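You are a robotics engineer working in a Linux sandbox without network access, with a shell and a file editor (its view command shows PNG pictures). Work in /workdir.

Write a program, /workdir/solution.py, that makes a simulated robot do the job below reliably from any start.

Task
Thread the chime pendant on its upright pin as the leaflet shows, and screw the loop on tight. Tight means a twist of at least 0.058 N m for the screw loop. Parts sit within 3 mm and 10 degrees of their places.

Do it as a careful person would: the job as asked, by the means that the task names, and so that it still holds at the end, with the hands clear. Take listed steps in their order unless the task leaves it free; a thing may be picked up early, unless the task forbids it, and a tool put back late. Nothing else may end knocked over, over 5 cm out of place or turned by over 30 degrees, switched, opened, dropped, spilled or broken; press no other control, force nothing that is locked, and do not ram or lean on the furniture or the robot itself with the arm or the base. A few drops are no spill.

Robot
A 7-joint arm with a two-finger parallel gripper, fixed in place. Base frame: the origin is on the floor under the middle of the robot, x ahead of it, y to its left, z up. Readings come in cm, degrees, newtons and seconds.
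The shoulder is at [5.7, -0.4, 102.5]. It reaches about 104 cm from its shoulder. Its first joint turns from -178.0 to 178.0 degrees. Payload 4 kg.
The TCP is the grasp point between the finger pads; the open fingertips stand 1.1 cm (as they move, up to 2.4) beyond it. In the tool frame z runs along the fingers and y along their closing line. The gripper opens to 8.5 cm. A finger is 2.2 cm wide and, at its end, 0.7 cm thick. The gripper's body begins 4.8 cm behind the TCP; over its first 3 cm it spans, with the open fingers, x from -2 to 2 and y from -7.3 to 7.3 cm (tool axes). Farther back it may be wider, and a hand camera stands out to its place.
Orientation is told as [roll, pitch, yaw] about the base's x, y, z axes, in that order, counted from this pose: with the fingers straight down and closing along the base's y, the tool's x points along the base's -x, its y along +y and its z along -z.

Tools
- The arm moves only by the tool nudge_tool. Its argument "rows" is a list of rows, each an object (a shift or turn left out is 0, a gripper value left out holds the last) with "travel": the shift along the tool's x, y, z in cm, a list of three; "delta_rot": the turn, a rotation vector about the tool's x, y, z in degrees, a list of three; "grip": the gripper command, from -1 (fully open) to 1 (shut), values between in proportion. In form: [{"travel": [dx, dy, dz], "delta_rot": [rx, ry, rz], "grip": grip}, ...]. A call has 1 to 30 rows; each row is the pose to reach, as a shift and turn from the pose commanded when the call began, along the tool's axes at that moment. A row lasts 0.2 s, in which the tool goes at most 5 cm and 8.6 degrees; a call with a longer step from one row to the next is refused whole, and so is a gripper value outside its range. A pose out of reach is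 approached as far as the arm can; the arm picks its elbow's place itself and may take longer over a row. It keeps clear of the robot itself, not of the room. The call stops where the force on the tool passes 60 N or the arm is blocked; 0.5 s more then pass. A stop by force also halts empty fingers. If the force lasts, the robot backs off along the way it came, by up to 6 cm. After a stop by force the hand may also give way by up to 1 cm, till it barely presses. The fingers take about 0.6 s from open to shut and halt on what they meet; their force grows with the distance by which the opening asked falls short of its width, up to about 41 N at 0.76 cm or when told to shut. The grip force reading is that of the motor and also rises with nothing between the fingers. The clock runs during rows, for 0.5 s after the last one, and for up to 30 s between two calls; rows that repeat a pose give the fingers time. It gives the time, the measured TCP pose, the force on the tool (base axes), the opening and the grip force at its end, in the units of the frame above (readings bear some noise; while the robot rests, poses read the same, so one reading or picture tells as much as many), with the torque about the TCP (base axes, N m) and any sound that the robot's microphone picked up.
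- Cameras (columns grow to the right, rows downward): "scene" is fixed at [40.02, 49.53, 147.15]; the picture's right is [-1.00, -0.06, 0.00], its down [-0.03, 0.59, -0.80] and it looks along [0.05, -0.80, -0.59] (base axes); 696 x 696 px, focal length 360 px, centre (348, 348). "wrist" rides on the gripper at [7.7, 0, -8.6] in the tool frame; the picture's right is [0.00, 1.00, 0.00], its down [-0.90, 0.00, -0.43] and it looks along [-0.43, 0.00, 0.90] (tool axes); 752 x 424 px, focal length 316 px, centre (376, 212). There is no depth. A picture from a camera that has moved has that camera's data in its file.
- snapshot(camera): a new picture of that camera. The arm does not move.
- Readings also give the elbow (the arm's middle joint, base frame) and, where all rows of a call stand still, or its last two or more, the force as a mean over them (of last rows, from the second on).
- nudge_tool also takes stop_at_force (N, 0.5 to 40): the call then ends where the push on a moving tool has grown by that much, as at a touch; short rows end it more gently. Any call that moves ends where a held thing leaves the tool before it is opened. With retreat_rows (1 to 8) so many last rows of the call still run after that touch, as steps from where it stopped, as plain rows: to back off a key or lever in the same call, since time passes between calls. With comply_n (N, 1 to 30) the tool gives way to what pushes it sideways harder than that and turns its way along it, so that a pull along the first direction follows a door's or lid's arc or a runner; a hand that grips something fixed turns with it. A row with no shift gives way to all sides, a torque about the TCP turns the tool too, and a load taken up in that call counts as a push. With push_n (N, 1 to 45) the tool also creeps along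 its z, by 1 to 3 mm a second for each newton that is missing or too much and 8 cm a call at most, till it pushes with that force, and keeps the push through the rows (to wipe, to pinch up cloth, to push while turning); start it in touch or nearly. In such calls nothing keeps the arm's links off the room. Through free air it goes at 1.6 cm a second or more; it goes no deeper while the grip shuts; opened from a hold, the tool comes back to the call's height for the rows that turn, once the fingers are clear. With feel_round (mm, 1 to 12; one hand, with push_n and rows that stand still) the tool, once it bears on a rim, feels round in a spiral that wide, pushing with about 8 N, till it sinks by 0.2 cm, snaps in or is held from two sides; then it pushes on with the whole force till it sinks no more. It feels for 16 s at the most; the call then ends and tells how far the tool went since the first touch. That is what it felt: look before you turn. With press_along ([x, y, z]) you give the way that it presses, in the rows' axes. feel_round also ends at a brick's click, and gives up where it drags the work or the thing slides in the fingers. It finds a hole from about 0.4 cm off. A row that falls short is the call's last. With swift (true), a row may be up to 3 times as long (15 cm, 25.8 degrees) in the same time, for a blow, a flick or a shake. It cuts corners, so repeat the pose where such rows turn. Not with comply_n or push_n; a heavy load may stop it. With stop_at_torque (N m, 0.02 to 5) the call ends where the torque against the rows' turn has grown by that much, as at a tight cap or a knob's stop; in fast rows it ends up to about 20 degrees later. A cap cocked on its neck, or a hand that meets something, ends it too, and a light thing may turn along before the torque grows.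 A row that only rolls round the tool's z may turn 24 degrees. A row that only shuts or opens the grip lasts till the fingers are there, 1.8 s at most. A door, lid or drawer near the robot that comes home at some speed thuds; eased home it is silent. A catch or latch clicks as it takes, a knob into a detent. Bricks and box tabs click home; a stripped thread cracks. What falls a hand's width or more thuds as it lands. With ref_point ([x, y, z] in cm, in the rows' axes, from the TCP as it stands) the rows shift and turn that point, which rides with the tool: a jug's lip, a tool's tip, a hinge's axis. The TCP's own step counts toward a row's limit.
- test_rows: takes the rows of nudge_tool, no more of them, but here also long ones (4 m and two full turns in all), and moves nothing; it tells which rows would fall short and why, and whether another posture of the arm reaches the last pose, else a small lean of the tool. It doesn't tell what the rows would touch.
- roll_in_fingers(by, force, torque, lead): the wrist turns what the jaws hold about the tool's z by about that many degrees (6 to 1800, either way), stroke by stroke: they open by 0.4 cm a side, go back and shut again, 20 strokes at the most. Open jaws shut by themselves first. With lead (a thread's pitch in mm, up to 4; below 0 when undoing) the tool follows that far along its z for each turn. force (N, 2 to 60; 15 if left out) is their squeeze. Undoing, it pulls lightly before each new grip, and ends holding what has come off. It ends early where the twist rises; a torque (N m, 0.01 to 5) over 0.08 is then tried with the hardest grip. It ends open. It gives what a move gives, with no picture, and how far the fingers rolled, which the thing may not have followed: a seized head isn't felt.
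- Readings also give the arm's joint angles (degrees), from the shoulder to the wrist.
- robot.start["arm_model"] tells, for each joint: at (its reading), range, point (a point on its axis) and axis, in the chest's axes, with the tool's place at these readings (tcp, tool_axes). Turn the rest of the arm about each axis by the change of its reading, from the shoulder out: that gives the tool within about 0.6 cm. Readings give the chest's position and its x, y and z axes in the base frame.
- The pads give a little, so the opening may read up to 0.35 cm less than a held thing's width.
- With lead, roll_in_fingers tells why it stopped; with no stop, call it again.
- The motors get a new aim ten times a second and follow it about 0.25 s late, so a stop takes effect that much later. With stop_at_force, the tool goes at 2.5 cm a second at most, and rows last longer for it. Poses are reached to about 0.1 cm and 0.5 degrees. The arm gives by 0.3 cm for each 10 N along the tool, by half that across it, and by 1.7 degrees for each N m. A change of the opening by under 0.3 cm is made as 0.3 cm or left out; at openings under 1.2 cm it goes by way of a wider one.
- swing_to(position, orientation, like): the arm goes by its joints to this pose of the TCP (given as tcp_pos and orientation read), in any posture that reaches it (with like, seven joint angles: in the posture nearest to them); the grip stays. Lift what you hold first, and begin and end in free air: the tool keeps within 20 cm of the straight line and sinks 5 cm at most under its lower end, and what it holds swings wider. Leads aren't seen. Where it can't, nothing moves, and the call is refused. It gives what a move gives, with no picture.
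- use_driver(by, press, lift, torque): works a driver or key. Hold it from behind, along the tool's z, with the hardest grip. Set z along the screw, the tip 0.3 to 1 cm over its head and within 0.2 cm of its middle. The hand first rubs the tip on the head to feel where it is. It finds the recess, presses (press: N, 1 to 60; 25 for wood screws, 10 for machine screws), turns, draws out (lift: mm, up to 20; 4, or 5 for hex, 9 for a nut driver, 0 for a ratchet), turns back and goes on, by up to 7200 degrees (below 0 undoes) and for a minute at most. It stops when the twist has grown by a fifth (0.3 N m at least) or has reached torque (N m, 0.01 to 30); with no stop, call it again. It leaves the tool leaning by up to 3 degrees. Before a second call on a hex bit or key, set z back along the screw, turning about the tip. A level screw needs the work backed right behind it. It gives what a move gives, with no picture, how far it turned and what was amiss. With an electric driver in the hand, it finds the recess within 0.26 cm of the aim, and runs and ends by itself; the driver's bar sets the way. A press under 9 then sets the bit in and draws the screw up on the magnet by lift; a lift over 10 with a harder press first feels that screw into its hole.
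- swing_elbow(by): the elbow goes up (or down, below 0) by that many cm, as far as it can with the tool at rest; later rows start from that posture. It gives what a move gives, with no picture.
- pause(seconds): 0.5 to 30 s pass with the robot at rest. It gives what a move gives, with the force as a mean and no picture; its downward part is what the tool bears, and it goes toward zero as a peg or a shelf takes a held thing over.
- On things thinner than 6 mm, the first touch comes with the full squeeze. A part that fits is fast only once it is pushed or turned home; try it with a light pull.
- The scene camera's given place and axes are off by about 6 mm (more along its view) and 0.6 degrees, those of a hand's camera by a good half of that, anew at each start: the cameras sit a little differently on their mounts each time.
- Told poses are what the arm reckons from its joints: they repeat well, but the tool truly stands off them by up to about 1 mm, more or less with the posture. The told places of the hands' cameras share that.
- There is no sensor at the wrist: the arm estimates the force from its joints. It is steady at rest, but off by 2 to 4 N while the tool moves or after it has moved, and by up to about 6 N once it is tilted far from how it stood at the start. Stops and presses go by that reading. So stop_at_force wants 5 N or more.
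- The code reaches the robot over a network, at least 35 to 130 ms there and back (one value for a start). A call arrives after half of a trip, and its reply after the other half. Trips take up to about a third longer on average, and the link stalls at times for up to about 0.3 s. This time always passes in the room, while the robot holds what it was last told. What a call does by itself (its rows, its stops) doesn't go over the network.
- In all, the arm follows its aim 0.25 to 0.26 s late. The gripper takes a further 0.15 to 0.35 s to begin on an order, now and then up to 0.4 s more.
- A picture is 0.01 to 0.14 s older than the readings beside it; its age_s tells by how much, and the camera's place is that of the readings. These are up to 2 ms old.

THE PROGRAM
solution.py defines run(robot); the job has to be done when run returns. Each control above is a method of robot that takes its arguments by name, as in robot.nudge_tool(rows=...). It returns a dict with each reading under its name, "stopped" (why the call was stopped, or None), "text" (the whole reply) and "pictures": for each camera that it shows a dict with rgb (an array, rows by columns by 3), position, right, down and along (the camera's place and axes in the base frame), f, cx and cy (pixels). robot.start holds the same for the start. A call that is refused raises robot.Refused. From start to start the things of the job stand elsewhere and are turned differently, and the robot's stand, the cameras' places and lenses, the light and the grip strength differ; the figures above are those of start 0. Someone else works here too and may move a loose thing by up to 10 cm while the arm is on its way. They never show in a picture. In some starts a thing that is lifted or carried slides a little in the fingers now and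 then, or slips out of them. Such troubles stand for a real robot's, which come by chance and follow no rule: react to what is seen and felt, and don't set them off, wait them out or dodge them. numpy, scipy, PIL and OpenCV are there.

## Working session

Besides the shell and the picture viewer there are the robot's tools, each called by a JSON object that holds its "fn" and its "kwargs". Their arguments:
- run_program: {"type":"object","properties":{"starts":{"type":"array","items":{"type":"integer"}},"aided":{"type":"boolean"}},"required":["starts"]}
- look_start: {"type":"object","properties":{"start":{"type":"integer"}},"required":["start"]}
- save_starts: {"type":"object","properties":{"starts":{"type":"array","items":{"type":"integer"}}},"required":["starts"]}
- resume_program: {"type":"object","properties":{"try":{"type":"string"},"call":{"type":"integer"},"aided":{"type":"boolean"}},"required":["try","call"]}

Start 0 reads:
t: 0.0
tcp_pos: [24.51, -28.64, 120.62]
orientation: [-0.2, -0.1, 0.5]
force: [0.0, 0.0, 0.0]
wrist_torque: [0.0, 0.0, 0.0]
width: 8.52
grip_force: 0.1
joint angles: [-36.8, 4.3, 23.2, 72.9, -1.7, 103.0, -119.9]
elbow: [8.4, -2.49, 144.4]
chest position: [-0.01, 0.0, 102.46]
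chest axes: [[1.0, -0.0002, 0.0], [0.0002, 1.0, 0.0], [0.0, 0.0, 1.0]]
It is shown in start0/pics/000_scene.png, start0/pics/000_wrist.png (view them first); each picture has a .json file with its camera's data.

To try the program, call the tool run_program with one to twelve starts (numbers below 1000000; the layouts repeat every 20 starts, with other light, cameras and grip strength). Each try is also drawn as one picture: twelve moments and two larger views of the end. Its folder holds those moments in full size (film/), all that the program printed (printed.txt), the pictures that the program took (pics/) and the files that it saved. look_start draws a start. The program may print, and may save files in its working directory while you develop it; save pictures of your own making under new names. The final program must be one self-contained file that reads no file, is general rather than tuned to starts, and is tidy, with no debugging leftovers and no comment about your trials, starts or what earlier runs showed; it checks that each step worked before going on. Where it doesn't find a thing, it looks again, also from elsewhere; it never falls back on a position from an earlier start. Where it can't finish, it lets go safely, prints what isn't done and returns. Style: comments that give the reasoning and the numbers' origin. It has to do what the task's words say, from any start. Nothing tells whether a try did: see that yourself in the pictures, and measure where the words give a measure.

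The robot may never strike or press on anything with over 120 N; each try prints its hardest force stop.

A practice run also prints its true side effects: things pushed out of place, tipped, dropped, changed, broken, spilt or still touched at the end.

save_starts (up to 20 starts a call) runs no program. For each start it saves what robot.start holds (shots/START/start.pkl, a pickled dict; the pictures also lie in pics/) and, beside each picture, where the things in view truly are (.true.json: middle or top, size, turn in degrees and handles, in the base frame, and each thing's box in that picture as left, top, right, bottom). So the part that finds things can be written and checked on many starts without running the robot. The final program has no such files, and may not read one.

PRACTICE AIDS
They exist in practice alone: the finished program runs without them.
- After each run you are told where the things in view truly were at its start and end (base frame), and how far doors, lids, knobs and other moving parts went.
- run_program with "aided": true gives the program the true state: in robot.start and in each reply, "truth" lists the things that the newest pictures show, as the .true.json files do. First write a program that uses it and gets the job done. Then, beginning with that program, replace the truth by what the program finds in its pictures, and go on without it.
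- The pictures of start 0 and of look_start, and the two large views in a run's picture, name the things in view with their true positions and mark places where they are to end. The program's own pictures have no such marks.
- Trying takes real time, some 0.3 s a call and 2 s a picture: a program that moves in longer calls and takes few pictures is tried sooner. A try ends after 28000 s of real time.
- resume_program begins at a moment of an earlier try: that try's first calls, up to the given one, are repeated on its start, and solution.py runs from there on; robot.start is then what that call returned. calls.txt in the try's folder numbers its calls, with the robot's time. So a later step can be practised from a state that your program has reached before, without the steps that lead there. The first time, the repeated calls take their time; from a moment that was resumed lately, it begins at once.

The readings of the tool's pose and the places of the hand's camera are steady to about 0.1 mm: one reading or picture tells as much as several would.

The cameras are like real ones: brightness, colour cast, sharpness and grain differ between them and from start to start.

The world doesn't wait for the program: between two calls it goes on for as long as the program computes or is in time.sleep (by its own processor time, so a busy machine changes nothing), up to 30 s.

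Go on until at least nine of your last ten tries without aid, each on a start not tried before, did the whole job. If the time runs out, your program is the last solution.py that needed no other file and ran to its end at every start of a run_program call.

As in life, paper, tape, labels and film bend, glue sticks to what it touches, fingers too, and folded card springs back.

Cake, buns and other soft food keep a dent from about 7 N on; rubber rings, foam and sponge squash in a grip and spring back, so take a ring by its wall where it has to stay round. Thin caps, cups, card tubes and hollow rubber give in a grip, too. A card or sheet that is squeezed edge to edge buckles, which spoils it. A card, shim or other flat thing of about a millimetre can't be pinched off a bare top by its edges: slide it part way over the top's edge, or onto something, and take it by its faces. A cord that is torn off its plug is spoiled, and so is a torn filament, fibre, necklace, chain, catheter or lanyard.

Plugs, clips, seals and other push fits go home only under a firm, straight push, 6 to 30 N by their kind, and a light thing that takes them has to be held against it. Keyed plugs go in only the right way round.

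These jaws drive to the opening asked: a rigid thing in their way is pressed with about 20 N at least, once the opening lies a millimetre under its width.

```bash
cd /workdir && ls -laR . | head -50 && cat start0/pics/*.json; nproc; free -g; python3 -V
```

```text
.:
total 16
drwxr-xr-x  4 agent agent 4096 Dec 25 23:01 .
drwxr-xr-x 22 root  root  4096 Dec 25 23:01 ..
drwxr-xr-x  2 agent agent 4096 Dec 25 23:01 pics
drwxr-xr-x  3 agent agent 4096 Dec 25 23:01 start0

./pics:
total 8
drwxr-xr-x 2 agent agent 4096 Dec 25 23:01 .
drwxr-xr-x 4 agent agent 4096 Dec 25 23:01 ..

./start0:
total 12
drwxr-xr-x 3 agent agent 4096 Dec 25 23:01 .
drwxr-xr-x 4 agent agent 4096 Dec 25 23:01 ..
drwxr-xr-x 2 agent agent 4096 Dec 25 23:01 pics

./start0/pics:
total 1088
drwxr-xr-x 2 agent agent   4096 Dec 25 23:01 .
drwxr-xr-x 3 agent agent   4096 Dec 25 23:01 ..
-rw-r--r-- 1 agent agent    195 Jan  1  1970 000_scene.json
-rw-r--r-- 1 agent agent 659775 Jan  1  1970 000_scene.png
-rw-r--r-- 1 agent agent    194 Jan  1  1970 000_wrist.json
-rw-r--r-- 1 agent agent 431062 Jan  1  1970 000_wrist.png
{"position": [40.02, 49.53, 147.15], "right": [-0.9984, -0.0563, 0.0], "down": [-0.0335, 0.593, -0.8045], "along": [0.0453, -0.8032, -0.594], "f": 359.9, "cx": 348.0, "cy": 348.0, "age_s": 0.057}{"position": [16.72, -28.68, 129.2], "right": [-0.0089, 1.0, -0.0013], "down": [0.9019, 0.0086, 0.4319], "along": [0.4319, 0.0026, -0.9019], "f": 316.2, "cx": 376.0, "cy": 212.0, "age_s": 0.056}2
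               total        used        free      shared  buff/cache   available
Mem:               3           0           3           0           0           3
Swap:              0           0           0
Python 3.13.15
```

View /workdir/start0/pics/000_scene.png

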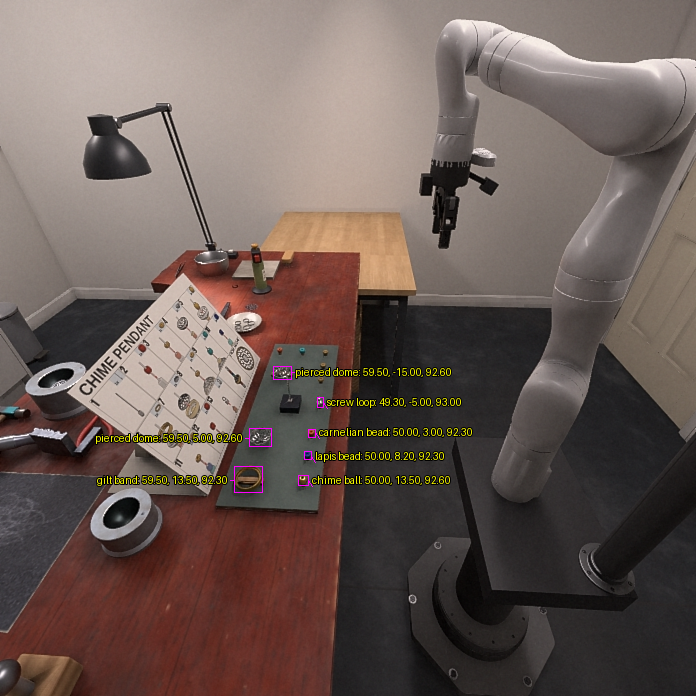

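View /workdir/start0/pics/000_wrist.png

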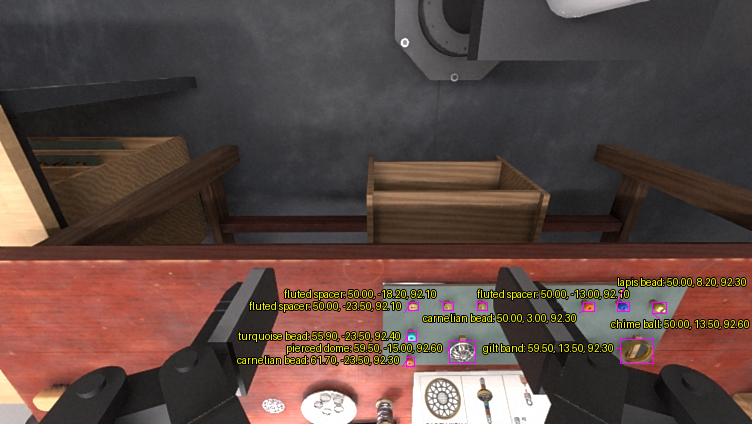

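{"fn": "save_starts", "kwargs": {"starts": [0,1,2,3,4,5,6,7,8,9,10,11,12,13,14,15,16,17,18,19]}}

```text
shots/0: start.pkl, pics/000_scene.true.json, pics/000_wrist.true.json
shots/1: start.pkl, pics/000_scene.true.json, pics/000_wrist.true.json
shots/2: start.pkl, pics/000_scene.true.json, pics/000_wrist.true.json
shots/3: start.pkl, pics/000_scene.true.json, pics/000_wrist.true.json
shots/4: start.pkl, pics/000_scene.true.json, pics/000_wrist.true.json
shots/5: start.pkl, pics/000_scene.true.json, pics/000_wrist.true.json
shots/6: start.pkl, pics/000_scene.true.json, pics/000_wrist.true.json
shots/7: start.pkl, pics/000_scene.true.json, pics/000_wrist.true.json
shots/8: start.pkl, pics/000_scene.true.json, pics/000_wrist.true.json
shots/9: start.pkl, pics/000_scene.true.json, pics/000_wrist.true.json
shots/10: start.pkl, pics/000_scene.true.json, pics/000_wrist.true.json
shots/11: start.pkl, pics/000_scene.true.json, pics/000_wrist.true.json
shots/12: start.pkl, pics/000_scene.true.json, pics/000_wrist.true.json
shots/13: start.pkl, pics/000_scene.true.json, pics/000_wrist.true.json
shots/14: start.pkl, pics/000_scene.true.json, pics/000_wrist.true.json
shots/15: start.pkl, pics/000_scene.true.json, pics/000_wrist.true.json
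shots/16: start.pkl, pics/000_scene.true.json, pics/000_wrist.true.json
shots/17: start.pkl, pics/000_scene.true.json, pics/000_wrist.true.json
shots/18: start.pkl, pics/000_scene.true.json, pics/000_wrist.true.json
shots/19: start.pkl, pics/000_scene.true.json, pics/000_wrist.true.json
```

{"fn": "look_start", "kwargs": {"start": 1}}

```text
t: 0.0
tcp_pos: [30.67, 29.01, 114.82]
orientation: [0.0, -0.1, 0.0]
force: [0.0, 0.0, 0.0]
wrist_torque: [0.0, 0.0, 0.0]
width: 8.52
grip_force: 0.0
joint angles: [50.0, 9.1, 0.6, 77.8, 0.0, 93.1, 130.7]
elbow: [10.7, 4.7, 144.0]
chest position: [0.01, 0.01, 102.48]
chest axes: [[1.0, -0.0002, 0.0], [0.0002, 1.0, 0.0], [0.0, 0.0, 1.0]]
pictures: runs/002_start1/pics/000_scene.png, runs/002_start1/pics/000_wrist.png
```

```bash
cd /workdir && cat shots/0/pics/000_scene.true.json; echo; cat shots/0/pics/000_wrist.true.json; echo; python3 -c "
import pickle
s=pickle.load(open('shots/0/start.pkl','rb'))
for k,v in s.items():
    if k!='pictures': print(k, v)
for k,v in s['pictures'].items(): print(k,{a:(b if a!='rgb' else b.shape) for a,b in v.items()})
"; pip list 2>/dev/null
```

```text
{"time_s": 0.0, "things": [{"name": "carnelian bead", "centre": [50.0, 3.0, 92.3], "size": [1.3, 1.3, 0.9], "yaw": -90.0, "tilt": 0, "foot_top_z": [91.9, 92.8], "box": [308, 429, 315, 437]}, {"name": "fluted spacer", "centre": [50.0, -13.0, 92.1], "size": [1.4, 1.4, 0.5], "yaw": -90.0, "tilt": 0, "foot_top_z": [91.9, 92.4]}, {"name": "pierced dome", "centre": [59.5, 5.0, 92.6], "size": [4.1, 4.1, 1.5], "yaw": -90.0, "tilt": 180, "foot_top_z": [91.9, 93.4], "box": [249, 428, 271, 446]}, {"name": "chime ball", "centre": [50.0, 13.5, 92.6], "size": [1.6, 1.6, 1.4], "yaw": -90.0, "tilt": 0, "foot_top_z": [91.9, 93.3], "box": [298, 475, 308, 485]}, {"name":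 "gilt band", "centre": [59.5, 13.5, 92.3], "size": [4.5, 4.5, 0.9], "yaw": -90.0, "tilt": 0, "foot_top_z": [91.9, 92.8], "box": [234, 466, 262, 492]}, {"name": "pierced dome", "centre": [59.5, -15.0, 92.6], "size": [4.1, 4.1, 1.5], "yaw": -90.0, "tilt": 0, "foot_top_z": [91.9, 93.4], "box": [273, 366, 291, 379]}, {"name": "fluted spacer", "centre": [50.0, -18.2, 92.1], "size": [1.4, 1.4, 0.5], "yaw": -90.0, "tilt": 0, "foot_top_z": [91.9, 92.4]}, {"name": "turquoise bead", "centre": [55.9, -23.5, 92.4], "size": [1.5, 1.5, 1.0], "yaw": -90.0, "tilt": 0, "foot_top_z": [91.9, 92.9]}, {"name": "lapis bead", "centre": [50.0, 8.2, 92.3], "size": [1.3, 1.3, 0.9], "yaw": -90.0, "tilt": 0, "foot_top_z": [91.9, 92.8], "box": [304, 451, 311, 459]}, {"name": "fluted spacer", "centre": [50.0, -23.5, 92.1], "size": [1.4, 1.4, 0.5], "yaw": -90.0, "tilt": 0, "foot_top_z": [91.9, 92.4]}, {"name": "carnelian bead", "centre": [61.7, -23.5, 92.3], "size": [1.3, 1.3, 0.9], "yaw": -90.0, "tilt": 0, "foot_top_z": [91.9, 92.8]}, {"name": "screw loop", "centre": [49.3, -5.0, 93.0], "size": [1.3, 1.3, 2.3], "yaw": -90.0, "tilt": 0, "foot_top_z": [91.9, 94.2], "box": [317, 397, 323, 407]}]}
{"time_s": 0.0, "things": [{"name": "carnelian bead", "centre": [50.0, 3.0, 92.3], "size": [1.3, 1.3, 0.9], "yaw": -90.0, "tilt": 0, "foot_top_z": [91.9, 92.8], "box": [583, 302, 594, 311]}, {"name": "fluted spacer", "centre": [50.0, -13.0, 92.1], "size": [1.4, 1.4, 0.5], "yaw": -90.0, "tilt": 0, "foot_top_z": [91.9, 92.4], "box": [477, 302, 487, 310]}, {"name": "pierced dome", "centre": [59.5, 5.0, 92.6], "size": [4.1, 4.1, 1.5], "yaw": -90.0, "tilt": 180, "foot_top_z": [91.9, 93.4]}, {"name": "chime ball", "centre": [50.0, 13.5, 92.6], "size": [1.6, 1.6, 1.4], "yaw": -90.0, "tilt": 0, "foot_top_z": [91.9, 93.3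], "box": [652, 302, 666, 313]}, {"name": "gilt band", "centre": [59.5, 13.5, 92.3], "size": [4.5, 4.5, 0.9], "yaw": -90.0, "tilt": 0, "foot_top_z": [91.9, 92.8], "box": [620, 339, 653, 363]}, {"name": "pierced dome", "centre": [59.5, -15.0, 92.6], "size": [4.1, 4.1, 1.5], "yaw": -90.0, "tilt": 0, "foot_top_z": [91.9, 93.4], "box": [449, 341, 475, 362]}, {"name": "fluted spacer", "centre": [50.0, -18.2, 92.1], "size": [1.4, 1.4, 0.5], "yaw": -90.0, "tilt": 0, "foot_top_z": [91.9, 92.4], "box": [443, 302, 453, 310]}, {"name": "turquoise bead", "centre": [55.9, -23.5, 92.4], "size": [1.5, 1.5, 1.0], "yaw": -90.0, "tilt": 0, "foot_top_z": [91.9, 92.9], "box": [407, 331, 416, 341]}, {"name": "lapis bead", "centre": [50.0, 8.2, 92.3], "size": [1.3, 1.3, 0.9], "yaw": -90.0, "tilt": 0, "foot_top_z": [91.9, 92.8], "box": [617, 302, 629, 311]}, {"name": "fluted spacer", "centre": [50.0, -23.5, 92.1], "size": [1.4, 1.4, 0.5], "yaw": -90.0, "tilt": 0, "foot_top_z": [91.9, 92.4], "box": [408, 302, 418, 310]}, {"name": "carnelian bead", "centre": [61.7, -23.5, 92.3], "size": [1.3, 1.3, 0.9], "yaw": -90.0, "tilt": 0, "foot_top_z": [91.9, 92.8], "box": [406, 357, 414, 366]}, {"name": "screw loop", "centre": [49.3, -5.0, 93.0], "size": [1.3, 1.3, 2.3], "yaw": -90.0, "tilt": 0, "foot_top_z": [91.9, 94.2]}]}
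stopped None
text t: 0.0
tcp_pos: [24.51, -28.64, 120.62]
orientation: [-0.2, -0.1, 0.5]
force: [0.0, 0.0, 0.0]
wrist_torque: [0.0, 0.0, 0.0]
width: 8.52
grip_force: 0.1
joint angles: [-36.8, 4.3, 23.2, 72.9, -1.7, 103.0, -119.9]
elbow: [8.4, -2.49, 144.4]
chest position: [-0.01, 0.0, 102.46]
chest axes: [[1.0, -0.0002, 0.0], [0.0002, 1.0, 0.0], [0.0, 0.0, 1.0]]
t 0.0
tcp_pos [24.51, -28.64, 120.62]
orientation [-0.2, -0.1, 0.5]
force [0.0, 0.0, 0.0]
wrist_torque [0.0, 0.0, 0.0]
width 8.52
grip_force 0.1
joint angles [-36.8, 4.3, 23.2, 72.9, -1.7, 103.0, -119.9]
elbow [8.4, -2.49, 144.4]
chest position [-0.01, 0.0, 102.46]
chest axes [[1.0, -0.0002, 0.0], [0.0002, 1.0, 0.0], [0.0, 0.0, 1.0]]
arm_model {'at': [-36.83, 4.28, 23.17, 72.89, -1.71, 103.01, -119.94], 'range': [[-175.0, 175.0], [-126.0, 126.0], [-175.0, 175.0], [2.0, 145.0], [-175.0, 175.0], [-117.0, 117.0], [-175.0, 175.0]], 'point': [[6.0, 0.0, -12.84], [5.68, -0.43, 0.0], [6.55, -1.88, 20.98], [8.36, -2.5, 41.94], [19.2, -19.68, 46.67], [24.44, -28.56, 49.09], [24.48, -28.6, 32.34]], 'axis': [[0.0, 0.0, 1.0], [0.5995, 0.8004, 0.0], [-0.0597, 0.0447, -0.9972], [0.8651, 0.5007, -0.0294], [-0.4935, 0.8394, -0.2279], [0.8621, 0.5068, -0.0003], [-0.0012, 0.0026, 1.0]], 'slides': [False, False, False, False, False, False, False], 'tcp': [24.49, -28.63, 18.14], 'tool_axes': [[-1.0, -0.0089, -0.0011], [-0.0089, 1.0, -0.0027], [0.0012, -0.0026, -1.0]]}
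scene {'position': array([ 40.02,  49.53, 147.15]), 'right': array([-0.9984, -0.0563,  0.    ]), 'down': array([-0.0335,  0.593 , -0.8045]), 'along': array([ 0.0453, -0.8032, -0.594 ]), 'f': 359.9, 'cx': 348.0, 'cy': 348.0, 'age_s': 0.057, 'rgb': (696, 696, 3)}
wrist {'position': array([ 16.72, -28.68, 129.2 ]), 'right': array([-0.0089,  1.    , -0.0013]), 'down': array([0.9019, 0.0086, 0.4319]), 'along': array([ 0.4319,  0.0026, -0.9019]), 'f': 316.2, 'cx': 376.0, 'cy': 212.0, 'age_s': 0.056, 'rgb': (424, 752, 3)}
```

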